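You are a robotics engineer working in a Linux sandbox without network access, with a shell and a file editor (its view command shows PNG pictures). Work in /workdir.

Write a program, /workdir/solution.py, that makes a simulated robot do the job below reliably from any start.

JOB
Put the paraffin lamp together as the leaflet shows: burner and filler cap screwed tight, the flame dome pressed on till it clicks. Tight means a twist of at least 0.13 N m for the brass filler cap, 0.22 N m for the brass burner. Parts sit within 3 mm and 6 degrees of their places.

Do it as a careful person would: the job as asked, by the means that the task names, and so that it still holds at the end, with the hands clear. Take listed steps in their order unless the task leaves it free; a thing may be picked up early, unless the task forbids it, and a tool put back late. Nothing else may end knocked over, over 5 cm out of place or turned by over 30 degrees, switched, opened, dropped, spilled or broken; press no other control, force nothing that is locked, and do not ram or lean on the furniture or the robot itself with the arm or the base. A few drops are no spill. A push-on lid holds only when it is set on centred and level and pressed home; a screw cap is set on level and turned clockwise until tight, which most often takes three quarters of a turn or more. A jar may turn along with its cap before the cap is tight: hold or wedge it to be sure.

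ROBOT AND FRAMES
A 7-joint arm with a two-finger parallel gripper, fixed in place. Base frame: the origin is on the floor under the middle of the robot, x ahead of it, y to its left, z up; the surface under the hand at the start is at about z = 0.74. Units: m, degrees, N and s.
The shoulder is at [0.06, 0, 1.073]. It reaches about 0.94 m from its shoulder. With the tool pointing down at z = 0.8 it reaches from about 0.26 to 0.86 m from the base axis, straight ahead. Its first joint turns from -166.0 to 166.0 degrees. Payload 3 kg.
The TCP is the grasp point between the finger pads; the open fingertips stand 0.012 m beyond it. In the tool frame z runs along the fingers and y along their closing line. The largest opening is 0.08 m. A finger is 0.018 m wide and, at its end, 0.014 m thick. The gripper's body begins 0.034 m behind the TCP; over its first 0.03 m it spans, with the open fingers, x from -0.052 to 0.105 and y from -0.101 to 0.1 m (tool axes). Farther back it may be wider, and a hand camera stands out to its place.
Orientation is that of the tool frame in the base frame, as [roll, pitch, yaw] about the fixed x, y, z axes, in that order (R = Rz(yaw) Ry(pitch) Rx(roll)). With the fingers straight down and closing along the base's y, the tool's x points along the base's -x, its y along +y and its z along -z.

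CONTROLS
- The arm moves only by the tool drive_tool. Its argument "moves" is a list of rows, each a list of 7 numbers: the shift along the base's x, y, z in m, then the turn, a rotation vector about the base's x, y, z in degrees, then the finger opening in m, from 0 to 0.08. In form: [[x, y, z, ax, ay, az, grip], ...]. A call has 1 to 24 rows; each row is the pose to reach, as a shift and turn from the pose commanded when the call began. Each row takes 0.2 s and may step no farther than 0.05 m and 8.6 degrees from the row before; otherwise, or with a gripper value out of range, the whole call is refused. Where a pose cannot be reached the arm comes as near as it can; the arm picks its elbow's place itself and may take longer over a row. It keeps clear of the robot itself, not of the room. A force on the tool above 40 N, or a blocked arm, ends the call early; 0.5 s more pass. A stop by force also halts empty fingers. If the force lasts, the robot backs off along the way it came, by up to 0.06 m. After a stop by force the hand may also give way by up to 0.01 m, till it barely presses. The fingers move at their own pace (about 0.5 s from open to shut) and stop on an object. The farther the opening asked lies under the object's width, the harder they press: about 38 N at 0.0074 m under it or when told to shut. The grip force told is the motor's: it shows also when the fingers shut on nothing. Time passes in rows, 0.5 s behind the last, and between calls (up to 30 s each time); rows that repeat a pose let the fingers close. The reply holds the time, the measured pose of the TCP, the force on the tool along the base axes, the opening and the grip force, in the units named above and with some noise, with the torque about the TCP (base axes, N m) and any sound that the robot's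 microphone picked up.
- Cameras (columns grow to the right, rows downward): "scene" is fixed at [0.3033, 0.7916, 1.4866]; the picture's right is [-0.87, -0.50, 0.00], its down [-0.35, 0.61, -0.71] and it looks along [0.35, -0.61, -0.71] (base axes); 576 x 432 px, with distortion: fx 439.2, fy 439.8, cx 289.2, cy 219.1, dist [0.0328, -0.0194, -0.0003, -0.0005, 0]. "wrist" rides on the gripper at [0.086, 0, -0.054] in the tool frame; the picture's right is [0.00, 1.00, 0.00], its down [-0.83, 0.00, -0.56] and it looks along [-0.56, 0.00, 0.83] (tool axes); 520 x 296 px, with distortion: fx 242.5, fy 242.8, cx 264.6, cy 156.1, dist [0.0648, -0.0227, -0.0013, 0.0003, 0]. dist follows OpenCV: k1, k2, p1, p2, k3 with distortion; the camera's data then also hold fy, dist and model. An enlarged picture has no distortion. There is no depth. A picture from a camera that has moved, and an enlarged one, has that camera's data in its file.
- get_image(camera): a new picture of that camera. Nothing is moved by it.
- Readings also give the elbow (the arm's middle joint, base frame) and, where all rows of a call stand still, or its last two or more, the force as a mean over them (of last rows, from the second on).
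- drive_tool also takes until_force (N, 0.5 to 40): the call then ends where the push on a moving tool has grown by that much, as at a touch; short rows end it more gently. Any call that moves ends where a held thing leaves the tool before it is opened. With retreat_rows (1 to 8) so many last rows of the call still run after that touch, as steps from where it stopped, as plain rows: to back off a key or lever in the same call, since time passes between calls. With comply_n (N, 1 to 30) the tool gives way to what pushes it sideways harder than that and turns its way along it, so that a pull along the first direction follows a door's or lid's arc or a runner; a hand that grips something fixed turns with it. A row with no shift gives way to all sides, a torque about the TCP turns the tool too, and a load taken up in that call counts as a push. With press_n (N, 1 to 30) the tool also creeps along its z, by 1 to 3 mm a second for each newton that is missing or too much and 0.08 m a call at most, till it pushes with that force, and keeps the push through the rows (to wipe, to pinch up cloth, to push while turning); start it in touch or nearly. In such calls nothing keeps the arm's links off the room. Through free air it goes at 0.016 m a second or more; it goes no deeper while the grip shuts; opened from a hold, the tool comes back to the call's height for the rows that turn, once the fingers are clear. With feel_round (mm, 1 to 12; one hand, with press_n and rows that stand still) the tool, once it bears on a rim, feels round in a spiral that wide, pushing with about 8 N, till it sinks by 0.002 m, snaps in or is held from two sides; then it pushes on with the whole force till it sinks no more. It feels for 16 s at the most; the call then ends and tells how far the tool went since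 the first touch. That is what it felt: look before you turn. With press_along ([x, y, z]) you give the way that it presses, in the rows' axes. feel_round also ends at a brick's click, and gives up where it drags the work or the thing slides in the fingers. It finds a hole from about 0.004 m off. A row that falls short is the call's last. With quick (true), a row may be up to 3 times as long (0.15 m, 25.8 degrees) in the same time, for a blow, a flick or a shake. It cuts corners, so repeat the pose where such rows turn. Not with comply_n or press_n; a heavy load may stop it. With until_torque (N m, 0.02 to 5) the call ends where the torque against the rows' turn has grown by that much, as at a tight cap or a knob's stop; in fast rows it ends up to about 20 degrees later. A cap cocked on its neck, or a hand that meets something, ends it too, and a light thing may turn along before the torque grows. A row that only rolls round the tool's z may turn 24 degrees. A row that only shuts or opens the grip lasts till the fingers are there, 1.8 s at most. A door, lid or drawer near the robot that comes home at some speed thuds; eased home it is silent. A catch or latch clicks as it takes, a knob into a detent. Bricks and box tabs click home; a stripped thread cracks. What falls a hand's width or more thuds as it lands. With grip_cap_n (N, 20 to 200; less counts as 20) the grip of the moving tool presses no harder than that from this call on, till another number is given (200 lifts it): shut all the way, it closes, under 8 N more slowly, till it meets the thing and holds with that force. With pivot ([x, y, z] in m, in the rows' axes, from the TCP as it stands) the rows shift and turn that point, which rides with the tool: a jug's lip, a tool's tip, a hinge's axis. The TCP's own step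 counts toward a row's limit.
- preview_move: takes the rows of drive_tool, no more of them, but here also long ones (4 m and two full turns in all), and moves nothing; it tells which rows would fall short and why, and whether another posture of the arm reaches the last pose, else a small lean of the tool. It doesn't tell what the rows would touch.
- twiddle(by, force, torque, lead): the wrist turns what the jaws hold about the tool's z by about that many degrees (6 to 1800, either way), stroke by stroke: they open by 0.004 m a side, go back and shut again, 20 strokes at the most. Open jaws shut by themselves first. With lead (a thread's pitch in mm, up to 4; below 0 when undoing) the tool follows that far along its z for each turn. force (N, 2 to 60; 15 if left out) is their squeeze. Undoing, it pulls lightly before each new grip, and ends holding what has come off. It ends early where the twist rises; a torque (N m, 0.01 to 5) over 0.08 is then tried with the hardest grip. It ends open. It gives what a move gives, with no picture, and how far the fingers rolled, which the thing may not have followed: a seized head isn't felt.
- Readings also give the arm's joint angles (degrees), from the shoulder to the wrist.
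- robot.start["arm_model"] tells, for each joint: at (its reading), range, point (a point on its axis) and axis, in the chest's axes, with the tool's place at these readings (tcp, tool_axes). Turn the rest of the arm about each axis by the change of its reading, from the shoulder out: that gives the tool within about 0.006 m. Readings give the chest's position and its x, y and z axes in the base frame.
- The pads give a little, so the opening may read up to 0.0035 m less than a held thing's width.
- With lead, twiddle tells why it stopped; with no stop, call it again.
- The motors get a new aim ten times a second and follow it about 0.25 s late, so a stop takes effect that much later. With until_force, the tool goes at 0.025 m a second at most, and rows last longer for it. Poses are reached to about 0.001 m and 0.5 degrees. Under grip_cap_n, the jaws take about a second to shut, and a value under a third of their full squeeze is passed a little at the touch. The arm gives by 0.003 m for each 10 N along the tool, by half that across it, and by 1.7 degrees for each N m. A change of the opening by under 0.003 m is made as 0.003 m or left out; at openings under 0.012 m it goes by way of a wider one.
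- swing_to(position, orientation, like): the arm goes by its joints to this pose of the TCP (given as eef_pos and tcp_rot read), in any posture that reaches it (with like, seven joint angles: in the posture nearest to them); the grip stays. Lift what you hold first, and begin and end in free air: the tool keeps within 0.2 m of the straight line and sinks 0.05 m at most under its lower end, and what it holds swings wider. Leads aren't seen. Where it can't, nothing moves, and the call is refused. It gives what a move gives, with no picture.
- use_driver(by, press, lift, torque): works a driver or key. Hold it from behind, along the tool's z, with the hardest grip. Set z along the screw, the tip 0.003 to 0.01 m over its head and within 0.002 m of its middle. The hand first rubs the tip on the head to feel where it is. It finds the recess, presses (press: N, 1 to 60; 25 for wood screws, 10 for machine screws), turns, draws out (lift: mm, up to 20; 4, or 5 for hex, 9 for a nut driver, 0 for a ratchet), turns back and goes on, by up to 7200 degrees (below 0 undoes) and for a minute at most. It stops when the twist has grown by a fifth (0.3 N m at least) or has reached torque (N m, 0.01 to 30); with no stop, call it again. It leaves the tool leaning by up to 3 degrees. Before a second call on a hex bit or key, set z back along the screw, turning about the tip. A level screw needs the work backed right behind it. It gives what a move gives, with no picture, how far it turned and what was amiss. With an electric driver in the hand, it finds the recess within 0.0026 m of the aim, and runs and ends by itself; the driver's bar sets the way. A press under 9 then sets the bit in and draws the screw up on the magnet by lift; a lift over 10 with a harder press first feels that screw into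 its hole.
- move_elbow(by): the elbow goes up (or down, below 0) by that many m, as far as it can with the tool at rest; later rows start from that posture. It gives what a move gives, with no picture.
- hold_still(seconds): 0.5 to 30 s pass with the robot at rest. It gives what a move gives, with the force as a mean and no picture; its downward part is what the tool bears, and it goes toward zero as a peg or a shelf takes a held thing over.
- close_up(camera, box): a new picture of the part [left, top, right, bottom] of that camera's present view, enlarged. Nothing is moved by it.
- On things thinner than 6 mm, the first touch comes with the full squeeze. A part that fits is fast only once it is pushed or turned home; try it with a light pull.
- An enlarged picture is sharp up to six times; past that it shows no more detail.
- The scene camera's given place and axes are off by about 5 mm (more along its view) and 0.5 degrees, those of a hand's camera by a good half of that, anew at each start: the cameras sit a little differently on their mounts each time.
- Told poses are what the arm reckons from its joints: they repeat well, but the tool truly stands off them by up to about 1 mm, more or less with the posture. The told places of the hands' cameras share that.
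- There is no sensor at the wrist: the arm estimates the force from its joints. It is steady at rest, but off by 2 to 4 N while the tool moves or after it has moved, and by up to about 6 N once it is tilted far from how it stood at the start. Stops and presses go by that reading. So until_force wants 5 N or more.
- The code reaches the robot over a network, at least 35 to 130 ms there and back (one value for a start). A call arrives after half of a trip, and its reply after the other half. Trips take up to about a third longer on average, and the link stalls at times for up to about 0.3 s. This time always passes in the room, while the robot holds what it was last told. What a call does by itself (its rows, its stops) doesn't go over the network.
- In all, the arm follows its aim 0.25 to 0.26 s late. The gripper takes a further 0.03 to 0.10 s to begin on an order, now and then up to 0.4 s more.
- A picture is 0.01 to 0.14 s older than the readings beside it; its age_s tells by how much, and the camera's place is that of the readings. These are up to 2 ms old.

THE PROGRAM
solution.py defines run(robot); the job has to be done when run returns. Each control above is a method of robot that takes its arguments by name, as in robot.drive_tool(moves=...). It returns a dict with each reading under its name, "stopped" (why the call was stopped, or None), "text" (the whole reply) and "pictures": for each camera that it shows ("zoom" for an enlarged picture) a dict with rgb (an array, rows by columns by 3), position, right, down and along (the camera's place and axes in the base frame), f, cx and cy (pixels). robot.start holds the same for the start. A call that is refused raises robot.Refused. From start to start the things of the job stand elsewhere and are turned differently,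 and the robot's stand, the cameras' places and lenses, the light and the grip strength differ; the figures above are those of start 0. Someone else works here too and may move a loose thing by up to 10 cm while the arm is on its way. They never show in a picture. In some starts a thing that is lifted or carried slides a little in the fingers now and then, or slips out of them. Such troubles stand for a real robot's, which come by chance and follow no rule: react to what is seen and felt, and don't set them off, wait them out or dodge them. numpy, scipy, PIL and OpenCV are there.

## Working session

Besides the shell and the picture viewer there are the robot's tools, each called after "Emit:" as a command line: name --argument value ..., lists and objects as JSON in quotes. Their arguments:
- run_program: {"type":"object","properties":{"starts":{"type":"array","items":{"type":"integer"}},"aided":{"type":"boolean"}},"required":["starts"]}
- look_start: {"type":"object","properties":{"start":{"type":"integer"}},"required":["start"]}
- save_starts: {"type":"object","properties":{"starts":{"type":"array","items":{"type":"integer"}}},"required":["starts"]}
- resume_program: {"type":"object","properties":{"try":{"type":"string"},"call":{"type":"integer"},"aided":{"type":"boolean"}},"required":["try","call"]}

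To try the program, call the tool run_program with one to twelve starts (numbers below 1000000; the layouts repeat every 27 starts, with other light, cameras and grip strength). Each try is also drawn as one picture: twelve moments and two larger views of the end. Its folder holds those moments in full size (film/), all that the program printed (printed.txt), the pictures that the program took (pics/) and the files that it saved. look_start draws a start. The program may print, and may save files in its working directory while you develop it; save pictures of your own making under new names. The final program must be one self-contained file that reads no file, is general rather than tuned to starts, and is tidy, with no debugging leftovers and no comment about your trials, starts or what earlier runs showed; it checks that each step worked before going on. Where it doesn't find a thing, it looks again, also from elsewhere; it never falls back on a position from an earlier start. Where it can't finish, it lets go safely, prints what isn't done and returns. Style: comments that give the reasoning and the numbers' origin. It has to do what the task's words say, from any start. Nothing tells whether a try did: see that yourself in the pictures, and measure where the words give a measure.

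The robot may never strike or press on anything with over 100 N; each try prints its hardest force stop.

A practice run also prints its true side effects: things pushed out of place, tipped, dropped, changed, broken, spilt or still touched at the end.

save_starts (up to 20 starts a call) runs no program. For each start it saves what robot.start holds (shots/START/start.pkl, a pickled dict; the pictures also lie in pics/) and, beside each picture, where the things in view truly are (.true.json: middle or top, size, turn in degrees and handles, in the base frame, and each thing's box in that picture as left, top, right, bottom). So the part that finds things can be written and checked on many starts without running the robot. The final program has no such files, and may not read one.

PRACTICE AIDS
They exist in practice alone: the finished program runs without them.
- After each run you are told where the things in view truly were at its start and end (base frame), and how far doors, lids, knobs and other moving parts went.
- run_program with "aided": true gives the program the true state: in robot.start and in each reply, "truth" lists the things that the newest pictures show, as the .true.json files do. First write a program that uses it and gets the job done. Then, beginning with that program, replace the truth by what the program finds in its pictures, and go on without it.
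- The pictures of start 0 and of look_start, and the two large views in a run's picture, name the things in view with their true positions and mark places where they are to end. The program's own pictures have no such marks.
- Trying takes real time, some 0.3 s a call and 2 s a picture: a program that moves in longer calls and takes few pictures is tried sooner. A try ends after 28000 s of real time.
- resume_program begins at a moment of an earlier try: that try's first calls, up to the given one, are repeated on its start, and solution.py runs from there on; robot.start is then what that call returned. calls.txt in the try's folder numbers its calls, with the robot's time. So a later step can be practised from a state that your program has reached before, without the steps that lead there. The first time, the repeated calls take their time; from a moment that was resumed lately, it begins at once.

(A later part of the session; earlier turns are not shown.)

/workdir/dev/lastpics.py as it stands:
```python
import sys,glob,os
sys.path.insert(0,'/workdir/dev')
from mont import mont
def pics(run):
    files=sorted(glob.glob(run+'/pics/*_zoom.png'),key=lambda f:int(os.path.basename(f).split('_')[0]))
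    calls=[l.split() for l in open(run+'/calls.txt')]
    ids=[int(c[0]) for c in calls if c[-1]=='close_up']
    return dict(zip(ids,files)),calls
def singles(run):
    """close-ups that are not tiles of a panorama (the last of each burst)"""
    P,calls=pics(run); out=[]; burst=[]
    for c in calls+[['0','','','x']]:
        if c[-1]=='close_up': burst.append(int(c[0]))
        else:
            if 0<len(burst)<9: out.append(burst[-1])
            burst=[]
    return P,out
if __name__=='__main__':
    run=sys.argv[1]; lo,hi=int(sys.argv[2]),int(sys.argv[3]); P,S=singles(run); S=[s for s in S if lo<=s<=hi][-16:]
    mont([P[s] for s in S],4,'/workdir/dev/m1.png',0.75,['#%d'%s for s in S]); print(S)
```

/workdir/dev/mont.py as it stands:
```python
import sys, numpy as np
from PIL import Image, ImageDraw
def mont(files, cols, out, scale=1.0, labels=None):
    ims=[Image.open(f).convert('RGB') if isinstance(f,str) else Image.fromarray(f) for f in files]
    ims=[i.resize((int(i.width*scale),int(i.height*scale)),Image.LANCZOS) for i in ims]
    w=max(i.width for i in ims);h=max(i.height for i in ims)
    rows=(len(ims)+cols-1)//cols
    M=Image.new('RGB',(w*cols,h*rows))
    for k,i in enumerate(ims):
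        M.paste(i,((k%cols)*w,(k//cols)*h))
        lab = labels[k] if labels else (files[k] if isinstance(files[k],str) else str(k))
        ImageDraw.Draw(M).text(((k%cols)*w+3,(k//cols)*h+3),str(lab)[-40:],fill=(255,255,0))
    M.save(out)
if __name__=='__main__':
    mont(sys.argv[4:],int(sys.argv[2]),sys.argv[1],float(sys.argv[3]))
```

```bash
cd /workdir; python dev/lastpics.py runs/048_start120 440 790; python - <<'E'
import sys; sys.path.insert(0,'dev')
from lastpics import singles
print(singles('runs/048_start120')[1])
E
ls dev; cat dev/ev.py | head -60; cat dev/build.sh; cat dev/dry.py
```

```text
[564, 570, 573, 583, 586, 589, 595, 598, 642, 645, 686, 690, 732, 736, 779, 783]
[41, 46, 51, 56, 61, 66, 72, 75, 78, 82, 88, 91, 100, 103, 106, 112, 115, 118, 123, 126, 133, 136, 222, 225, 228, 234, 237, 246, 249, 252, 258, 261, 264, 268, 271, 278, 281, 284, 287, 290, 294, 296, 299, 340, 343, 382, 385, 425, 428, 470, 473, 513, 516, 557, 560, 564, 570, 573, 583, 586, 589, 595, 598, 642, 645, 686, 690, 732, 736, 779, 783]
ba.pkl
ba.py
ba2.py
brief.sh
build.sh
chaos.py
chaos2.py
ck.pkl
ck66.pkl
collect.py
drops.txt
drops2.txt
dry.py
e1.py
e2.py
e3.py
e4.py
ed.py
ends.py
ev.py
exp.py
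f1.py
f2.py
f3.py
f4.py
f5.py
f6.py
f7.py
final.py
final_v2.py
final_v3.py
geo.py
hooks.py
lastpics.py
layouts_extra.txt
leaf_0.pkl
leaf_1.pkl
leaf_10.pkl
leaf_11.pkl
leaf_12.pkl
leaf_13.pkl
leaf_14.pkl
leaf_15.pkl
leaf_16.pkl
leaf_17.pkl
leaf_18.pkl
leaf_19.pkl
leaf_2.pkl
leaf_20.pkl
leaf_21.pkl
leaf_22.pkl
leaf_23.pkl
leaf_3.pkl
leaf_4.pkl
leaf_5.pkl
leaf_6.pkl
leaf_7.pkl
leaf_8.pkl
leaf_9.pkl
lib0.py
m0.png
m1.png
m2.png
mkck.py
mont.py
off.py
pano
prof.py
prof2.py
raw.py
resume.txt
show.sh
src_v1
src_v2
stats.py
stress.py
stress2.py
survey_solution.py
sv.py
t_cal.py
t_cal2.py
t_fall.py
t_held.py
t_lean.py
t_route.py
t_sd.py
t_study.py
t_tint.py
tq.py
v1.py
x_head.py
"""rebuilds a Job offline from a recorded event"""
import sys; sys.path.insert(0,'/workdir/dev')
from off import *
G=load_src(); globals().update(G)
np.set_printoptions(suppress=True,precision=1,linewidth=200)
def mm(s): return np.asarray(s) * np.array([1000, 1000, 1000, 1, 1, 1])[:len(s)]
G['dbg']=lambda *a: print(*a); G['mm']=mm; G['tru']=lambda p:''
class Fake:
    class Refused(Exception): pass
    def __init__(s,start): s.start=start
def events(run): return pickle.load(open(run+'/events.pkl','rb'))
def job_at(start,e):
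    j=Job(Fake(start)); P=lambda q: None if q is None else Pose(*q)
    j.eyes.mount=P(e['mount'])
    for p,(pose,d) in zip(j.kit.all,e['parts']): p.pose=P(pose); p.__dict__.update(d)
    j.by={p.name:p for p in j.kit.all}
    j.arm.held=e['held'] and j.by[e['held']]; j.arm.in_hand=P(e['in_hand']); j.seen=P(e['seen'])
    j.arm.aim=j.arm.stance=e['aim']; j.arm.grip=j.arm.opening=e['grip']; j.arm.tool=Pose(e["aim"][:3],attitude(e["aim"]))
    return j
def views(run,start,e):
    log,zs=run_pics(run)
    R=Rotation.from_euler('xyz',start['tcp_rot'],degrees=True).as_matrix()
    told=Pose(start['eef_pos'],R).inverse()*Eyes.told(start['pictures']['wrist'])
    grey=np.median(start['pictures']['wrist']['rgb'],(0,1)); V={i:(p,op) for i,p,kw,op in zs}
    def get(i,mount=None):
        if isinstance(i,list): return stitch([get(k,mount) for k in i])
        p,op=V[i]; p=dict(p,rgb=np.array(Image.open(p['file']).convert('RGB'))); tool=Eyes.told(p)*told.inverse()
        return View(p,tool*Pose(*(mount or e['mount'])),grey,tool,op)
    return get
#!/bin/bash
cd /workdir && cat src/*.py dev/hooks.py > solution.py && python -c "import ast;ast.parse(open('solution.py').read())" && echo built
"""dry run of the planning on the true layouts, with a perfect arm and no pictures"""
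import sys,time; sys.path.insert(0,'/workdir/dev')
from ev import *
from sv import NAMES
import types,re,os
G['dbg']=lambda *a: None; G['checkpoint']=lambda *a: None
def tool_pose(s): return Pose(s[:3],attitude(s))
def truth(n):
    for l in open('/workdir/dev/layouts_extra.txt'):
        if l.startswith('%d:'%n):
            return {a.strip():dict(centre=eval(b),yaw=float(c),foot_top_z=[.754 if 'cork' in a else .74]) for a,b,c in re.findall(r'([a-z ]+) middle (\[.*?\]), turned (\S+)',l)}
    d=glob.glob('/workdir/runs/01[89]_start%d'%n)[0]
    return pickle.load(open(d+'/survey.pkl','rb'))[1]
def make(n,T=None,st=None):
    st=st or pickle.load(open('/workdir/shots/%d/start.pkl'%n,'rb')); T=T or truth(n)
    j=Job(Fake(st)); kit,arm=j.kit,j.arm
    for k,name in NAMES.items():
        if name not in T: print('no truth',name); continue
        t=T[name]; p=getattr(kit,k); c=np.array(t['centre'])
        if k=='board': p.pose=Pose(np.r_[c[:2],.744],turn(UP*t['yaw']))
        elif k=='leaflet': continue
        else: p.pose=Pose(np.r_[c[:2],t['foot_top_z'][0]])
    ty=np.radians(T[NAMES['tank']]['yaw'])
    kit.neck.pose=Pose(kit.tank.pose.p+UP*.08); kit.filler.pose=Pose(kit.neck.pose.p+.053*np.array([np.cos(ty),np.sin(ty),0]))
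    fl='/workdir/dev/leaf_%d.pkl'%n
    if not os.path.exists(fl):
        L=st['pictures']['scene']; K=np.array([[L['f'],0,L['cx']],[0,L['fy'],L['cy']],[0,0,1]]); K2=K.copy(); K2[1,1]=L['f']
        v=View(dict(L,rgb=cv2.undistort(L['rgb'],K,np.array(L['dist']),None,K2)),Eyes.told(L),j.eyes.grey['scene'])
        ok=j.finder.find(kit.leaflet,[v],0.2); pickle.dump((kit.leaflet.pose.p,kit.leaflet.pose.R) if ok else None,open(fl,'wb'))
    q=pickle.load(open(fl,'rb')); kit.leaflet.pose=q and Pose(*q)
    j.log=[]
    def send(stances,**o):
        S=np.array(stances); met=arm.linkage.solve(S)[2]
        if not met.all(): j.log.append('UNMET %s'%mm(S[~met][0]))
        arm.aim=arm.stance=S[-1]; arm.tool=tool_pose(S[-1]); arm.reply={'stopped':None,'force':0,'gripper_force':0,'moment':[0,0,0]}; j.j6=min(j.j6,arm.linkage.solve(S)[0][:,5].min())
        arm.opening=max(arm.grip,arm.held.width if arm.held else 0)
        if arm.held: arm.held.pose=arm.tool*arm.in_hand
        j.rows+=len(S)
        return arm.reply
    j.rows=0; j.j6=99
    arm.send=send; arm.lift_elbow=lambda:None; arm.twist=lambda:0
    feel=arm.feel
    def feel2(stance,pace=1.2*MM,force=6):
        if pace==0.7*MM: feel(raised(stance,2.7*MM),pace,force); return False
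        return feel(stance,pace,force)
    arm.feel=feel2
    j.eyes.zoom=lambda *a,**k: types.SimpleNamespace(tool=arm.tool)
    def measure(part,within,steady=False):
        if within==MM: j.log.append('hid %.0f'%(100*j.planner.hidden(arm.aim[None],j.eyes.mount.p,part.marks,part)[0])+' gap %.0f'%(1000*j.planner.rate(raised(arm.aim,.004)[None],arm.grip,part)[0][0])+' yaw %.0f lean %.0f'%(arm.aim[3]-arm.linkage.polar(arm.aim)[0],arm.aim[5]))
        return j.eyes.zoom()
    j.measure=measure; j.check_held=lambda:False; j.fit_held=lambda v,g,*a,**k:(g,1)
    j.finder.study=lambda p,v:True; j.finder.judge=lambda p,pose,*a:(1,pose)
    j.tighten=lambda t:True; arm.unwind=lambda:None
    arm.press=lambda f,S: send(S)
    click=j.click
    def click2(p): arm.heard.append('snap'); click(p); p.pose=Pose(kit.seat_of(p))
    j.click=click2
    sweep=j.planner.sweep
    def sweep2(*a):
        r=sweep(*a); j.log.append('sweep %.0f'%(r[0]-r[1])); return r
    j.planner.sweep=sweep2
    route=j.planner.route
    def route2(goal):
        p=route(goal); g=j.planner.rate(p[:-1],max(arm.grip,arm.opening))[0].min()
        if g<0.012: j.log.append('route gap %.0f'%(g*1000))
        return p
    j.planner.route=route2
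    return j
if __name__=='__main__':
  for n in map(int,sys.argv[1:]):
    t0=time.time(); j=make(n); j.rise(j.bearing); out=[]; j.eyes.calibrate=lambda *a:1; j.calibrate(); out.append(', '.join(j.log))
    for part in j.kit.order:
        j.log=[]
        try:
            for _ in range(5):
                if j.fit_part(part): break
            else: j.log.append('NOT DONE')
        except Trouble as t:
            j.log.append('TROUBLE %s'%t); j.arm.held=None; part.pose,part.on_lamp=Pose(j.kit.seat_of(part)),True; j.arm.aim=raised(j.arm.aim,.1)
        out.append('%s: %s'%(part.name.split()[-1] if 'washer' not in part.name else part.name.split()[0],', '.join(j.log)))
    print('L%d rows %d cpu %.0f j6 %.0f |'%(n,j.rows,time.time()-t0,j.j6),' | '.join(out),flush=True)
```

View /workdir/dev/m1.png

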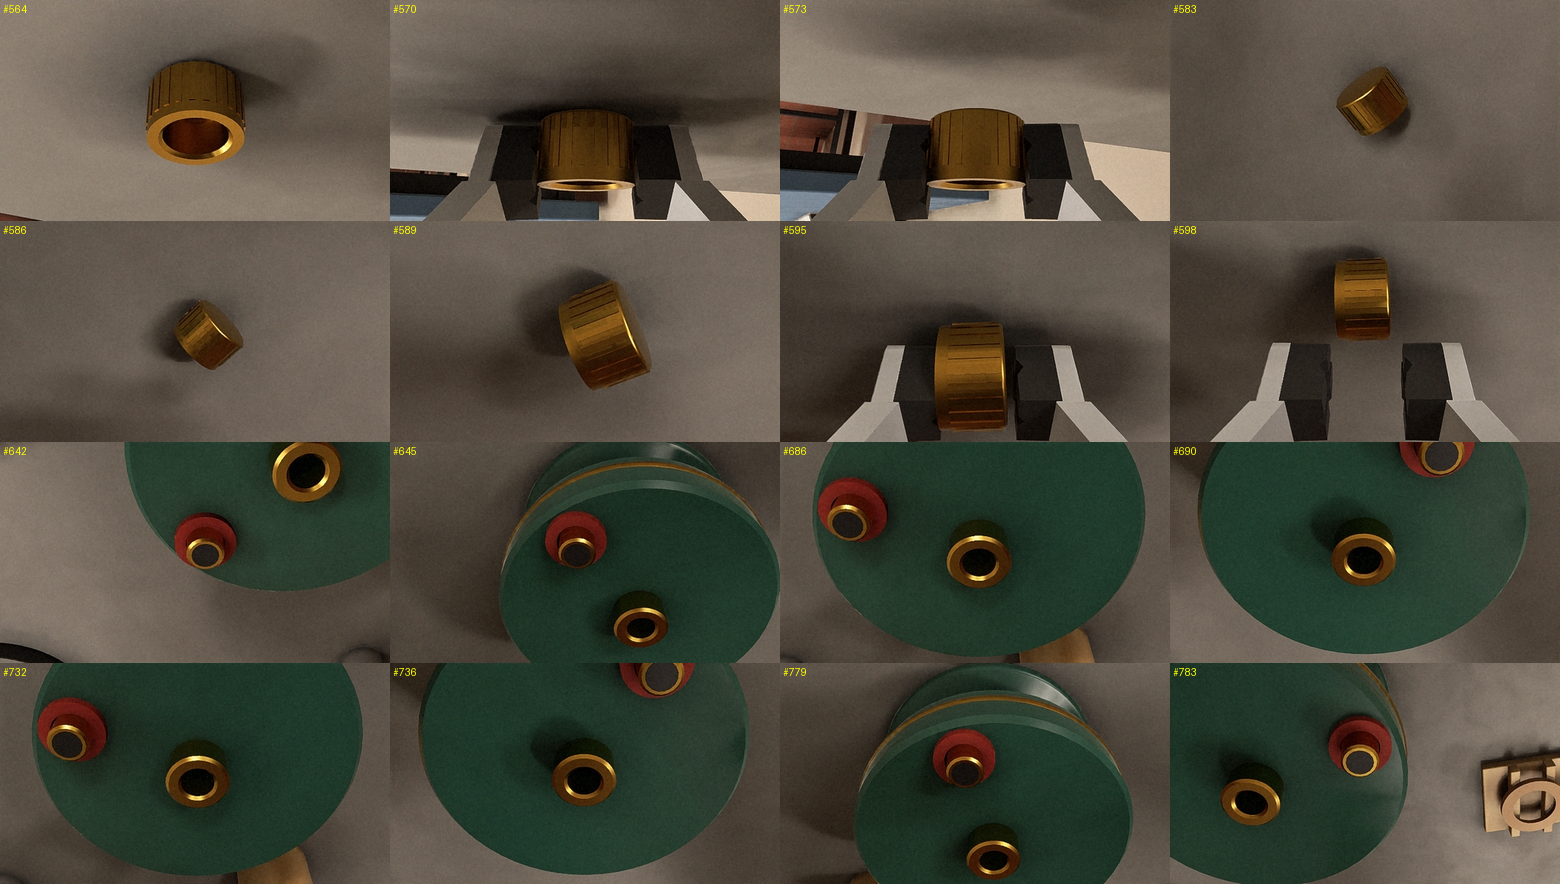

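Emit:
save_starts --starts '[120,113,112,114,123]'

```text
shots/120: start.pkl, pics/000_scene.true.json, pics/000_wrist.true.json
shots/113: start.pkl, pics/000_scene.true.json, pics/000_wrist.true.json
shots/112: start.pkl, pics/000_scene.true.json, pics/000_wrist.true.json
shots/114: start.pkl, pics/000_scene.true.json, pics/000_wrist.true.json
shots/123: start.pkl, pics/000_scene.true.json, pics/000_wrist.true.json
```

```bash
cd /workdir; cat src/c_vision.py
```

```text
# ---------------------------------------------------------------------------------------------
# Seeing

def box_hides(box, points, eye):
    ends = (box - eye)[:, None] / (points - eye + 1e-12)
    enter, leave = ends.min(0).max(1), ends.max(0).min(1)
    return (enter < leave) & (enter < 1) & (leave > 0)


class View:
    """An undistorted picture with its camera; tool is the tool's pose if it is the wrist's."""

    def __init__(self, picture, camera, grey, tool=None, opening=OPEN):
        self.rgb, self.grey = picture["rgb"], grey
        self.f, self.centre = picture["f"], np.array([picture["cx"], picture["cy"]])
        self.camera, self.tool, self.opening = camera, tool, opening
        self.size = np.array(self.rgb.shape[1::-1])
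        self.smooth = self.tone(0.8)
        self.fields = {}

    def tone(self, blur):
        """The root of the brightness: edges in shadow then count about as much as the others."""
        return cv2.GaussianBlur(np.sqrt(self.rgb.astype(np.float32)), (0, 0), blur)

    def project(self, points):
        v = self.camera.into(points)
        return self.centre + self.f * v[..., :2] / np.maximum(v[..., 2:], 1e-3)

    def inside(self, pixels, border=2):
        return ((pixels >= border) & (pixels <= self.size - 1 - border)).all(-1)

    def scale(self, point):
        """Pixels per metre at a point."""
        return self.f / max(self.camera.into(point)[2], 0.02)

    def normals(self, points, tangents):
        along = unit(self.project(points + tangents * 1e-4) - self.project(points))
        return np.stack([-along[..., 1], along[..., 0]], -1)

    def shows(self, points, others):
        """Which of the points lie in the picture, behind neither a finger nor another thing."""
        shown = self.inside(self.project(points))
        if self.tool is not None:
            for box in hand_boxes(self.opening)[:4] + np.array([[-0.4], [0.4]]) * MM:
                shown &= ~box_hides(box, self.tool.into(points), self.tool.into(self.camera.p))
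        sights = unit(points - self.camera.p)
        for other in others:
            aside = np.linalg.norm(np.cross(other.middle - self.camera.p, sights), axis=1)
            if (aside < other.shape.reach).any():
                shown &= ~other.shape.hides(other.pose.into(points), other.pose.into(self.camera.p))
        return shown

    def outline(self, shape, pose, others=()):
        """The points and tangents of the shape's outline that this picture can show."""
        points, tangents = shape.outline(pose.into(self.camera.p))
        points, tangents = pose.out(points), tangents @ pose.R.T
        shown = self.shows(points, others)
        return points[shown], tangents[shown]

    def cover(self, shape, pose, others=()):
        """The share of the outline that is neither hidden nor out of the picture."""
        whole = len(shape.outline(pose.into(self.camera.p))[0])
        return len(self.outline(shape, pose, others)[0]) / max(whole, 1)

    def likeness(self, part, pose, others=()):
        """From 0 to 1: how well the colour there suits the part, give or take light and shadow."""
        faces = part.shape.faces
        faces = pose.out(faces[~part.shape.hides(faces, pose.into(self.camera.p))])
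        u, v = np.rint(self.project(faces[self.shows(faces, others)])).astype(int).T
        if len(u) < 5:
            return 0.0
        red, green, blue = np.log((self.rgb[v, u] + 4.0) / self.grey).T
        miss = np.median([red - green, blue - green, (red + green + blue) / 3], 1) - part.tint
        light = 1.0 if miss[2] > 0 else 1.5  # the hand often shades what it looks at
        return 1 / (1 + ((miss / [0.3, 0.35, light]) ** 4).sum())

    def clutter(self, points, others):
        """Around each point: the amount of edges beside the other things, and of free view."""
        skins = [other.skin for other in others]
        skins += [self.tool.out(grid(*box.T)) for box in hand_boxes(self.opening)[:4]]
        free = np.ones(self.rgb.shape[:2], np.float32)
        for skin in skins:
            hull = cv2.convexHull(np.clip(self.project(skin), -9999, 9999).astype(np.int32))
            cv2.fillConvexPoly(free, hull, 0)
            cv2.polylines(free, [hull], True, 0, 14)
        edges = (self.field(2).astype(np.float32) ** 2).sum(2) / 127 ** 2
        layers = cv2.GaussianBlur(np.dstack([edges * free, free]), (0, 0), 6)
        pixels = self.project(points)
        u, v = np.clip(pixels, 0, self.size - 1).astype(int).T
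        return layers[v, u].T * self.inside(pixels)

    def field(self, slack):
        """Each pixel's edge direction as (cos, sin) of twice its angle, spread over slack pixels.

        Its length levels off at 1 for clear edges, so faint ones count nearly as much as strong
        ones, and grain and crossing edges cancel out.
        """
        level = max(0, int(round(2 * np.log2(max(slack, 1e-3)))))
        if level not in self.fields:
            slack = 2 ** (level / 2)
            tone = self.tone(0.7 + 0.15 * slack)
            gx, gy = cv2.Sobel(tone, -1, 1, 0), cv2.Sobel(tone, -1, 0, 1)
            xx, yy, xy = (gx * gx).sum(2), (gy * gy).sum(2), (gx * gy).sum(2)
            grain = np.percentile((xx + yy)[::3, ::3], 40)
            field = np.dstack([xx - yy, 2 * xy]) / (xx + yy + 10 * grain + 0.05)[..., None]
            field = cv2.GaussianBlur(field.astype(np.float32), (0, 0), 0.6 * slack)
            self.fields[level] = np.rint(127 * field).astype(np.int8)  # bytes, to save memory
        return self.fields[level]

    def agreement(self, pixels, normals, slack):
        """How well edges run through the pixels with these normals: the mean, from -1 to 1."""
        u, v = np.moveaxis(np.clip(np.rint(pixels), 0, self.size - 1).astype(int), -1, 0)
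        field, (nx, ny) = self.field(slack)[v, u], np.moveaxis(normals, -1, 0)
        score = (nx * nx - ny * ny) * field[..., 0] + 2 * nx * ny * field[..., 1]
        return (score * self.inside(pixels)).mean(-1) / 127

    def edges(self, points, tangents, reach):
        """Seeks the edge within reach pixels across the outline at each point.

        Gives its offset, its weight from 0 to 1, and how the offset changes as the point shifts.
        """
        pixels, normals = self.project(points), self.normals(points, tangents)
        steps = span(reach + 1, 0.5)
        across = pixels[:, None] + steps[:, None] * normals[:, None]
        strip = 0
        for aside in (-2, 0, 2):
            at = (across + aside * normals[:, None, ::-1] * [-1, 1]).astype(np.float32)
            strip = strip + cv2.remap(self.smooth, at, None, cv2.INTER_LINEAR,
                                      borderMode=cv2.BORDER_REPLICATE) / 3
        slope, steps = np.linalg.norm(strip[:, 2:] - strip[:, :-2], axis=2), steps[2:-2]
        before, here, after = slope[:, :-2], slope[:, 1:-1], slope[:, 2:]
        peaks = here * ((here >= before) & (here > after))
        best = np.argmax(np.sqrt(peaks) * np.exp(-1.4 * (steps / reach) ** 2), 1)
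        best = np.arange(len(points)), best
        bend = np.minimum(before - 2 * here + after, -1e-6)[best]
        offset = steps[best[1]] + 0.25 * np.clip((before - after)[best] / bend, -2, 2)
        v = self.camera.into(points)
        pull = np.c_[normals, -(normals * v[:, :2]).sum(1) / v[:, 2]] * self.f / v[:, 2:]
        return offset, np.clip(peaks[best] / 0.2 - 0.25, 0, 1), pull @ self.camera.R.T


def stitch(tiles):
    """Blends a square of enlargements, listed from the top left to the bottom right."""
    first, middle, last = tiles[0], tiles[len(tiles) // 2], tiles[-1]
    centre = first.centre * middle.f / first.f - 8  # a border where the lens leaves gaps
    size = (centre + (last.size - last.centre) * middle.f / last.f - 8).astype(int).tolist()
    total = 0
    for tile in tiles:
        weight = np.outer(*map(np.hanning, tile.size[::-1]))[..., None]
        scale = middle.f / tile.f
        layers = np.dstack([tile.rgb * weight, weight]).astype(np.float32)
        warp = np.c_[np.eye(2) * scale, centre - scale * tile.centre]
        total = total + cv2.warpAffine(layers, warp, size)
    rgb = (total[..., :3] / np.maximum(total[..., 3:], 1e-12)).astype(np.uint8)
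    picture = {"rgb": rgb, "f": middle.f, "cx": centre[0], "cy": centre[1]}
    return View(picture, middle.camera, middle.grey, middle.tool, middle.opening)


def leverage(pull, points, about):
    """Pixels of offset per metre of shift and per degree of turn in the frame `about`."""
    return np.c_[pull @ about.R, np.cross(points - about.p, pull) @ about.R * np.pi / 180]


def adjust(J, offset, weight, sigma, so_far):
    """A robust least-squares step, held back by the spread sigma expected of each unknown."""
    step = np.zeros(J.shape[1])
    for _ in range(8):
        # Neighbouring points share their errors, so each counts for a quarter.
        w = 0.25 * weight / (1 + ((offset - J @ step) / 0.8) ** 2)
        step = np.linalg.solve((J.T * w) @ J + np.diag(1 / sigma ** 2),
                               (J.T * w) @ offset - so_far / sigma ** 2)
    return step


def scan(shape, pose, about, view, changes, slack, others=()):
    """Scores the outline for each of the changes of pose; slack is their spacing in metres."""
    points, tangents = view.outline(shape, pose, others)
    if len(points) < 12:
        return np.zeros(len(changes))
    keep = np.linspace(0, len(points) - 1, min(len(points), 160)).astype(int)
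    points, tangents = points[keep], tangents[keep]
    normals = view.normals(points, tangents)
    if changes[:, 3:].any():
        points = about.out(about.into(points) @ turn(changes[:, 3:]).transpose(0, 2, 1))
    pixels = view.project(points + (changes[:, :3] @ about.R.T)[:, None])
    return view.agreement(pixels, normals, 0.6 * slack * view.scale(pose.p))


def fit(shape, pose, about, views, sigma, search=(0,) * 6, others=()):
    """Lays the shape over the pictures. Gives its pose and the share of its outline on edges.

    sigma and search hold, for the shifts and turns in the frame `about`, the expected error and
    the range that is combed first on ever finer grids.
    """
    sigma, search = np.maximum(sigma, 1e-7), np.array(search, float)
    metres = np.r_[1, 1, 1, [np.radians(shape.reach)] * 3]  # what a unit of each moves the outline
    pixel = 1 / max(view.scale(pose.p) for view in views)
    while (search * metres).max() > 1.5 * pixel:
        slack = max(pixel, 0.1 * MM)
        while np.prod(2 * np.round(search * metres / slack) + 1) > 5000:
            slack *= 1.2
        changes = grid(*[span(half, step) for half, step in zip(search, slack / metres)])
        score = sum(scan(shape, pose, about, view, changes, slack, others) for view in views)
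        if score.any():
            pose = pose.moved(changes[score.argmax()], about)
        if slack <= max(1.5 * pixel, 0.1 * MM):
            break
        search = np.minimum(search / 2, 1.5 * slack / metres)
    start, change, share = pose, np.zeros(6), 0.0
    for reach in (4, 3, 2, 2):
        rows = []
        for view in views:
            points, tangents = view.outline(shape, pose, others)
            if len(points):
                offset, weight, pull = view.edges(points, tangents, reach)
                rows.append(np.c_[leverage(pull, points, about), offset, weight])
        if sum(map(len, rows)) < 25:
            return pose, 0.0
        rows = np.vstack(rows)
        share = np.mean((np.abs(rows[:, 6]) < 1) * np.minimum(2 * rows[:, 7], 1))
        change = change + adjust(rows[:, :6], rows[:, 6], rows[:, 7], sigma, change)
        pose = start.moved(change, about)
    return pose, share


class Eyes:
    """Takes the pictures and knows where the wrist camera truly sits."""

    def __init__(self, robot, arm):
        self.robot, self.arm = robot, arm
        self.lenses = robot.start["pictures"]
        self.told_mount = arm.tool.inverse() * self.told(self.lenses["wrist"])
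        self.mount = self.told_mount
        # Each camera starts with mostly the grey table in view, which gives its colour cast.
        self.grey = {name: np.median(lens["rgb"], (0, 1)) for name, lens in self.lenses.items()}

    @staticmethod
    def told(picture):
        axes = np.array([picture["right"], picture["down"], picture["along"]]).T
        return Pose(picture["position"], Rotation.from_matrix(axes).as_matrix())

    def take(self, camera, box=None):
        """A view of the box in that camera's picture; enlargements come free of distortion."""
        height, width = self.lenses[camera]["rgb"].shape[:2]
        box = [0, 0, width, height] if box is None else [int(round(edge)) for edge in box]
        if camera == "scene":
            picture = self.robot.close_up(camera=camera, box=box)["pictures"]["zoom"]
            return View(picture, self.told(picture), self.grey[camera])
        # A picture is older than the pose told with it, and the arm now and then creeps by half
        # a millimetre, so only a picture counts before which the tool has stood still.
        for _ in range(4):
            picture = self.robot.close_up(camera=camera, box=box)["pictures"]["zoom"]
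            before, tool = self.arm.tool, self.told(picture) * self.told_mount.inverse()
            self.arm.tool = tool
            if np.linalg.norm(tool.p - before.p) < 0.22 * MM:
                break
        return View(picture, tool * self.mount, self.grey[camera], tool, self.arm.opening)

    def panorama(self):
        """The wrist camera's whole view, put together from nine overlapping enlargements."""
        size = np.array(self.lenses["wrist"]["rgb"].shape[1::-1])
        tiles = [self.take("wrist", np.r_[corner, corner + 5] * np.tile(size, 2) / 13)
                 for corner in grid([0, 4, 8], [0, 4, 8])]
        return stitch(tiles)

    def zoom(self, points, margin, camera="wrist"):
        """A view that holds the points with a margin in metres.

        A pixel is kept as large as the 0.2 mm to which the profiles are known.
        """
        lens = self.lenses[camera]
        size = np.array(lens["rgb"].shape[1::-1])
        v = (self.arm.tool * self.mount if camera == "wrist" else self.told(lens)).into(points)
        depth = np.maximum(v[:, 2:], 0.02)
        flat = np.clip(v[:, :2] / depth, -1.2, 1.2)
        r2 = (flat ** 2).sum(1, keepdims=True)
        flat = flat * (1 + lens["dist"][0] * r2 + lens["dist"][1] * r2 ** 2)
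        pixels, border = lens["f"] * flat + [lens["cx"], lens["cy"]], lens["f"] * margin / depth
        low = np.clip((pixels - border).min(0), 0, size)
        high = np.clip((pixels + border).max(0), 0, size)
        least = max(1 / 6, 0.2 * MM * lens["f"] / depth.mean())
        half = size / 2 * np.clip(((high - low) / size).max(), least, 1)
        middle = np.clip((low + high) / 2, half, size - half)
        return self.take(camera, np.r_[middle - half, middle + half])

    def calibrate(self, parts, views):
        """Solves for the camera's mount and the parts' places from views on all sides of them."""
        about, start, places = self.mount, self.mount, [part.pose for part in parts]
        # The mount is off by about 3 mm, more along its view, and 0.3 degrees.
        sigma = np.r_[[6 * MM] * 3, [0.5] * 3, [10 * MM] * 3 * len(parts)]
        sigma[8] = 0.05 * MM  # the first part stands on the table; pictures tell heights less well
        change = np.zeros(len(sigma))
        for rough in (True, True, False, False, False):
            rows = []
            for view, (k, part) in itertools.product(views, enumerate(parts)):
                pose = part.pose
                if rough:  # until the mount is known, each picture has to be matched by itself
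                    pose, share = fit(part.shape, pose, Pose(part.middle), [view],
                                      [5 * MM] * 3 + [0] * 3, [14 * MM] * 2 + [3 * MM, 0, 0, 0])
                    if share < 0.4:
                        continue
                points, tangents = view.outline(part.shape, pose)
                if len(points):
                    offset, weight, pull = view.edges(points, tangents, 3)
                    J = np.zeros((len(points), len(sigma)))
                    J[:, :6] = -leverage(pull, points, view.tool * about)
                    J[:, 6 + 3 * k:9 + 3 * k] = pull
                    rows.append(np.c_[J, offset + pull @ (pose.p - part.pose.p), weight])
            if not rows:
                return 0.0
            rows = np.vstack(rows)
            change += adjust(rows[:, :-2], rows[:, -2], rows[:, -1], sigma, change)
            self.mount = start.moved(change[:6], about)
            for view in views:
                view.camera = view.tool * self.mount
            for part, place, shift in zip(parts, places, change[6:].reshape(-1, 3)):
                part.pose = Pose(place.p + shift)
        return np.mean((np.abs(rows[:, -2]) < 1.5) * np.minimum(2 * rows[:, -1], 1))
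```

```bash
cd /workdir; cat src/a_shapes.py
```

```text
"""Puts the paraffin lamp together in the leaflet's order.

All parts are solids of revolution. They are found and measured by laying their outlines over the
edges in the pictures. Each one is measured on the table, again in the fingers and again on the
lamp, because the fits leave only about 0.7 mm of play and things may be moved or may slide.

Units are m, degrees and N, unless a number is marked as mm.
"""
import itertools

import cv2
import numpy as np
from scipy.spatial import ConvexHull
from scipy.spatial.transform import Rotation

MM = 0.001
TABLE = 0.74
UP = np.array([0.0, 0.0, 1.0])


class Trouble(Exception):
    """A step did not work; the text says what was seen or felt."""


def turn(vector):
    """The matrix (or matrices) of a rotation vector in degrees."""
    return Rotation.from_rotvec(np.array(vector, float), degrees=True).as_matrix()


def unit(v):
    return v / np.maximum(np.linalg.norm(v, axis=-1, keepdims=True), 1e-12)


def swing(a, b):
    """The shortest rotation vector, in degrees, that takes the unit vector a to b."""
    axis = np.cross(a, b)
    size = np.linalg.norm(axis)
    if size < 1e-9:
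        axis = np.cross(a, np.eye(3)[np.argmin(np.abs(a))])
    return unit(axis) * np.degrees(np.arctan2(size, a @ b))


def grid(*axes):
    """Every combination of the values given for each column."""
    return np.stack(np.meshgrid(*axes, indexing="ij"), -1).reshape(-1, len(axes)).astype(float)


def span(half, step):
    """Values from -half to half, with 0 among them."""
    count = int(round(half / step))
    return np.arange(-count, count + 1) * step


class Pose:
    """A frame. A part's frame has its origin in the middle of its foot and z up its axis."""

    def __init__(self, p, R=np.eye(3)):
        self.p, self.R = np.array(p, float), R

    def __mul__(self, other):
        return Pose(self.out(other.p), self.R @ other.R)

    def out(self, points):
        return points @ self.R.T + self.p

    def into(self, points):
        return (points - self.p) @ self.R

    def inverse(self):
        return Pose(-self.p @ self.R, self.R.T)

    def moved(self, change, about):
        """Shifted by change[:3] and turned by change[3:], in the axes of the frame `about`."""
        return about * Pose(change[:3], turn(change[3:])) * about.inverse() * self

    @property
    def axis(self):
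        return self.R[:, 2]

    @property
    def tilt(self):
        return np.degrees(np.arccos(np.clip(self.R[2, 2], -1, 1)))


# ---------------------------------------------------------------------------------------------
# The parts

SOFT = False  # marks a corner of a profile that shows no edge of its own


class Shape:
    """A solid of revolution, from the (radius, height) corners of its cross-section in mm."""

    def __init__(self, *loops, glass=False):
        self.glass = glass
        corners = [np.array([c[:2] for c in loop]) * MM for loop in loops]
        self.start = np.vstack(corners)
        self.end = np.vstack([np.roll(c, -1, 0) for c in corners])
        self.circles = [np.array(c) * MM for loop in loops for c in loop if len(c) == 2 and c[0]]
        self.radius, self.height = self.start.max(0)
        self.middle = UP * self.height / 2
        self.reach = np.hypot(self.radius, self.height / 2)
        foot = self.start[self.start[:, 1] == 0, 0].max()
        self.tipping = np.degrees(np.arctan2(foot, self.height / 2))  # the tilt at which it topples
        # It can lie on the longer sides of its profile's hull; these are the tilts.
        hull = ConvexHull(np.vstack([self.start, self.start * [-1, 1]]))
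        lengths = np.linalg.norm(np.diff(hull.points[hull.simplices], axis=1)[:, 0], axis=1)
        self.lies = [np.degrees(np.arccos(-nz)) for nr, nz, _ in hull.equations[lengths > 10 * MM]
                     if nr > 0.1]
        self.skin = np.vstack([self.ring(r, z, 24)[0] for r, z in self.start])
        self.faces = np.vstack([self.ring(r, z, 16)[0] for r, z in (self.start + self.end) / 2])
        self.dense = np.vstack([
            self.ring(r, z, 24)[0] for a, b in zip(self.start, self.end)
            for r, z in np.linspace(a, b, int(np.hypot(*(b - a)) / MM * 2) + 2)])

    @staticmethod
    def ring(r, z, count):
        angle = np.arange(count) * 2 * np.pi / count
        c, s = np.cos(angle), np.sin(angle)
        return np.c_[r * c, r * s, np.full(count, z)], np.c_[-s, c, 0 * c]

    def width(self, low, high):
        """Its largest diameter between these heights."""
        return 2 * self.dense[(self.dense[:, 2] >= low) & (self.dense[:, 2] <= high), 0].max()

    def outline(self, eye):
        """Points and tangents of the edges and side contours that show from eye (own frame)."""
        pieces = [self.ring(r, z, int(32 + r / MM)) for r, z in self.circles]
        bearing, distance = np.arctan2(eye[1], eye[0]), np.hypot(eye[0], eye[1]) + 1e-9
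        spacing = max(1.5 * MM, self.reach / 25)
        for (r0, z0), (r1, z1) in zip(self.start, self.end):
            if z1 <= z0:
                continue
            # A line of sight grazes a cone where it lies in the cone's tangent plane.
            graze = (r0 + (r1 - r0) / (z1 - z0) * (eye[2] - z0)) / distance
            count = int(np.hypot(r1 - r0, z1 - z0) / spacing)
            if abs(graze) > 0.95 or not count:
                continue
            for angle in bearing + np.array([-1, 1]) * np.arccos(graze):
                out = np.array([np.cos(angle), np.sin(angle), 0])
                a, b = out * r0 + UP * z0, out * r1 + UP * z1
                share = (np.arange(count)[:, None] + 0.5) / count
                pieces.append((a + share * (b - a), np.tile(unit(b - a), (count, 1))))
        points, tangents = (np.vstack(piece) for piece in zip(*pieces))
        shown = ~self.hides(points + np.c_[unit(points[:, :2]), 0 * points[:, 2]] * 2e-5, eye)
        return points[shown], tangents[shown]

    def hides(self, points, eye):
        """Whether this solid lies between each point and the eye (own frame)."""
        if self.glass:
            return np.zeros(len(points), bool)
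        way, far = unit(eye - points), np.linalg.norm(eye - points, axis=1, keepdims=True)
        (x, y, z), (dx, dy, dz) = (points + way * 0.3 * MM).T[..., None], way.T[..., None]
        (r0, z0), (r1, z1) = self.start.T, self.end.T
        flat = z0 == z1
        rise = np.where(flat, 1, z1 - z0)
        slope = (r1 - r0) / rise
        r = r0 + slope * (z - z0)
        a = dx * dx + dy * dy - (slope * dz) ** 2
        b = x * dx + y * dy - r * slope * dz
        c = x * x + y * y - r * r
        with np.errstate(all="ignore"):
            t = (z0 - z) / dz
            across = np.hypot(x + t * dx, y + t * dy)
            hit = flat & (t > 0) & (t < far) & ((across - r0) * (across - r1) <= 0)
            for sign in (-1, 1):
                t = (sign * np.sqrt(b * b - a * c) - b) / a
                share = (z + t * dz - z0) / rise
                hit |= ~flat & (t > 0) & (t < far) & (share >= 0) & (share <= 1)
        return hit.any(1)

    def gaps(self, pose):
        """A function for the distance of points from it, taken as solid down to the table."""
        middle = pose.out(self.middle)

        def cells(points):  # a chart in mm: height over the table, distance from the middle
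            aside = np.hypot(points[..., 0] - middle[0], points[..., 1] - middle[1])
            return (np.clip((points[..., 2] - TABLE) / MM + 0.5, 0, 499).astype(int),
                    np.clip(aside / MM + 0.5, 0, 299).astype(int))

        tops = np.full(300, -1)
        np.maximum.at(tops, *cells(pose.out(self.dense))[::-1])
        free = (np.arange(500)[:, None] > tops).astype(np.uint8)
        chart = cv2.distanceTransform(free, cv2.DIST_L2, 5) * MM
        if 45 < pose.tilt < 100:  # on its side, it also leaves the room beyond its top free
            return lambda points: np.maximum(chart[cells(points)],
                                             pose.into(points)[..., 2] - self.height)
        return lambda points: chart[cells(points)]


class Slab:
    """A rectangle that is seen by its rim and is solid so many mm under and over its face."""

    def __init__(self, length, width, under, over):
        self.box = np.array([(-length / 2, -width / 2, -under), (length / 2, width / 2, over)]) * MM
        self.skin = np.array([(1, 1, 0), (-1, 1, 0), (-1, -1, 0), (1, -1, 0)]) * self.box[1]
        self.faces = grid(span(0.8, 0.1), span(0.8, 0.1), [1]) * self.box[1] + UP * 0.1 * MM
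        self.middle, self.reach = np.zeros(3), np.linalg.norm(self.box[1])

    def outline(self, eye):
        sides = np.roll(self.skin, -1, 0) - self.skin
        points = self.skin + np.linspace(0.01, 0.99, 40)[:, None, None] * sides
        return points.transpose(1, 0, 2).reshape(-1, 3), np.repeat(unit(sides), 40, 0)

    def hides(self, points, eye):
        return np.zeros(len(points), bool)

    def gaps(self, pose):
        def gap(points):
            points = pose.into(points)
            return np.linalg.norm(points - np.clip(points, *self.box), axis=-1)
        return gap


def washer(inner, outer, height):
    return [(inner, 0), (outer, 0), (outer, height), (inner, height)]


class Part:
    """A thing on the table and what is known of its place.

    tint: its colour against the grey table, as logarithms: red to green, blue to green, lightness.
    seat: height of its foot over the tank's foot on the finished lamp.
    entry: that height where it first meets what it is put over or into.
    proud: how far over its seat it comes to rest before it is screwed or pressed home.
    width, low: what the fingers span, and how far over its foot their tips stay.
    side: how far from its axis it is gripped. squeeze: how far under its width the fingers aim.
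    The lengths are given in mm.
    """

    def __init__(self, name, shape, tint, seat=0, entry=0, proud=0, width=0, low=0, side=0,
                 squeeze=6):
        self.name, self.shape, self.tint = name, shape, np.array(tint)
        self.seat, self.entry, self.proud, self.width, self.low, self.side, self.squeeze = (
            np.array([seat, entry, proud, width, low, side, squeeze]) * MM)
        self.pose = self.charted = None
        self.on_lamp = False
        self.fell = False  # it may lie any way up
        self.missed = []   # places where a close look did not show it
        self.tried = []    # yaws at which it has been gripped
        self.worked = 0    # how often it has been screwed or pressed on its seat
        self.fast = False  # it was felt to be tight or heard to click

    @property
    def middle(self):
        return self.pose.out(self.shape.middle)

    @property
    def skin(self):
        return self.pose.out(self.shape.skin)

    def drop(self):
        """Notes that it has fallen, presumably straight down."""
        self.fell, self.pose = True, Pose(np.r_[self.middle[:2], TABLE])

    def gap(self, points):
        """The distance of the points from it."""
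        if self.charted is not self.pose:
            self.charted, self.chart = self.pose, self.shape.gaps(self.pose)
        return self.chart(points)

    @property
    def marks(self):
        """A few points around its upper end."""
        skin = self.skin
        return skin[np.argsort(-skin[:, 2], kind="stable")[:48:4]]


BRASS, WOOD, GREY = (0.38, -1.0, -0.8), (0.18, -0.37, 0.05), (0, 0, 0)


class Kit:
    """The things on the table. Their profiles were measured in enlarged pictures, to 0.2 mm."""

    def __init__(self):
        self.tank = Part("tank", Shape([
            (0, 0), (65.5, 0), (65.5, 4, SOFT), (30, 25, SOFT), (68.6, 46, SOFT), (70.9, 60, SOFT),
            (70, 76, SOFT), (67.9, 80), (0, 80)]), (-0.5, -0.1, -0.5))
        self.neck = Part("burner neck", Shape([
            (6.7, 0, SOFT), (12.97, 0), (12.97, 12.7), (11.8, 14), (7.9, 14), (6.7, 12.75)]),
            BRASS, seat=80)
        self.filler = Part("filler neck", Shape([
            (0, 0), (7.95, 0), (7.95, 12.8), (6.75, 14, SOFT), (5.75, 14), (0, 14)]),
            BRASS, seat=80)
        self.red = Part("red washer", Shape(washer(8.5, 13.5, 4)), (1.0, -0.1, -0.4),
                        seat=80, entry=94, width=27, low=0.4, squeeze=1)
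        self.cap = Part("filler cap", Shape([
            (9.6, 0), (12.5, 0), (12.5, 15.2, SOFT), (11.85, 16), (0, 16), (0, 13), (8.4, 13, SOFT),
            (8.4, 1.2)]), (0.3, -0.9, -0.6), seat=84, entry=94, proud=4.5, width=25, low=3)
        self.wick = Part("wick tube", Shape([
            (0, 0), (4.5, 0, SOFT), (5.7, 1.7), (5.7, 28, SOFT), (5.95, 28.2), (5.95, 40.1, SOFT),
            (10.9, 40.1), (10.9, 43), (5.95, 43), (5.95, 69.9), (4.55, 71.2), (4.45, 74.7),
            (0, 74.7)]), (0.1, -0.25, -0.3), seat=54, entry=94, width=11.9, low=46)
        self.cork = Part("cork washer", Shape(washer(13.6, 21, 4)), (0.28, -0.4, -0.1),
                         seat=80, entry=129, width=42, low=0.4, squeeze=3)
        self.burner = Part("burner", Shape([
            (14.6, 0), (21, 0), (21, 20), (14, 20, SOFT), (14, 32.7), (12.8, 34), (6.7, 34),
            (6.7, 16, SOFT), (13.4, 16, SOFT), (13.4, 1.2)]),
            BRASS, seat=84, entry=129, proud=6, width=28, low=22.5)
        self.ring = Part("shade ring", Shape(
            [(58, 0), (68.9, 0), (68.9, 14), (65.6, 14), (65.6, 3.7, SOFT), (58, 3.7)],
            washer(14.6, 27, 3.7)), (0.08, -0.09, -1.45),
            seat=104, entry=129, width=3.3, low=6.5, side=67.25)
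        self.holder = Part("chimney holder", Shape([
            (14.7, 0), (28, 0), (28, 16), (25.3, 16), (23.7, 14.4), (23.7, 4, SOFT), (14.7, 4)]),
            BRASS, seat=108, entry=129, width=56, low=1.8)
        self.dome = Part("flame dome", Shape([
            (7.7, 0), (16.05, 0), (16.05, 15.9), (11, 22), (6.7, 22), (6.5, 1.2)]),
            GREY, seat=118, entry=129, proud=1.6, width=32, low=7.5)
        self.chimney = Part("glass chimney", Shape([
            (20, 0, SOFT), (22.8, 0), (22.2, 15, SOFT), (27.2, 38, SOFT), (25.2, 55, SOFT),
            (19.9, 80, SOFT), (18.95, 140), (16.5, 140)], glass=True), (-0.05, 0, 0.15),
            seat=112, entry=134, width=38.2, low=113, squeeze=3)
        self.shade = Part("shade", Shape([
            (62, 0, SOFT), (64.9, 0), (63.9, 20, SOFT), (58.5, 38, SOFT), (50.7, 58, SOFT),
            (34, 73, SOFT), (28.5, 77.6), (28.5, 98), (25.3, 98), (25.3, 78)]), (-0.05, 0, 0.45),
            seat=108, entry=252, width=57, low=79.5)
        # These three only have to be kept clear of.
        self.block = Part("wick block", Shape([
            (6.5, 0, SOFT), (26, 0), (26, 46), (7.55, 46), (6.5, 45, SOFT)]), WOOD)
        self.board = Part("washer board", Slab(110, 56, 4, 9), WOOD)
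        self.leaflet = Part("leaflet", Slab(297, 420, 150, 0), (0, 0, 0.4))

        self.order = [self.red, self.cap, self.wick, self.cork, self.burner, self.ring,
                      self.holder, self.dome, self.chimney, self.shade]
        self.base = {self.red: self.filler, self.cap: self.filler, self.wick: self.neck,
                     self.cork: self.neck, self.burner: self.neck, self.ring: self.burner,
                     self.holder: self.burner, self.dome: self.burner, self.chimney: self.holder,
                     self.shade: self.ring}
        # Large before small: what has been found cannot be taken for something else.
        self.all = [self.tank, self.neck, self.filler, self.leaflet, self.shade, self.ring,
                    self.chimney, self.block, self.holder, self.cork, self.board, self.burner,
                    self.dome, self.wick, self.cap, self.red]
        self.tank.on_lamp = self.neck.on_lamp = self.filler.on_lamp = True

    def placed(self, but=None):
        """The things whose place is known."""
        return [part for part in self.all if part.pose is not None and part is not but]

    def to_do(self):
        return [part for part in self.order if not part.on_lamp]

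    def covers(self, part):
        """The loose parts on the lamp that this one can fall beneath, the uppermost first."""
        above = {self.holder: [self.ring], self.dome: [self.holder, self.ring]}.get(part, [])
        return [other for other in above if self.sits(other, other.pose)]

    def seat_of(self, part):
        base = self.base[part]
        return base.pose.p + UP * (part.seat - base.seat)

    def off_seat(self, part, pose):
        """How far that pose lies beside and over the part's seat; 1 m if it has none yet."""
        if part not in self.base or not self.base[part].on_lamp or self.base[part].pose is None:
            return 1.0, 1.0
        miss = pose.p - self.seat_of(part)
        return np.hypot(miss[0], miss[1]), miss[2]

    def sits(self, part, pose):
        """Whether that pose is on the part's seat.

        The fits have under 1 mm of play, so a part that is down and level but stands to one side
        only shows that the lamp has been dragged.
        """
        beside, over = self.off_seat(part, pose)
        if part.worked:  # it is held truer than the pictures show, and would lift the lamp
            return beside < 0.012 and over < part.proud + 5 * MM
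        return beside < 6 * MM and pose.tilt < 6 and -2 * MM < over < part.proud + 1.5 * MM

    def drag_lamp(self, part):
        """Shifts the lamp to stand under a part that sits on it."""
        shift = (part.pose.p - self.seat_of(part)) * [1, 1, 0]
        for other in self.all:
            if other.on_lamp:
                other.pose = Pose(other.pose.p + shift)
```

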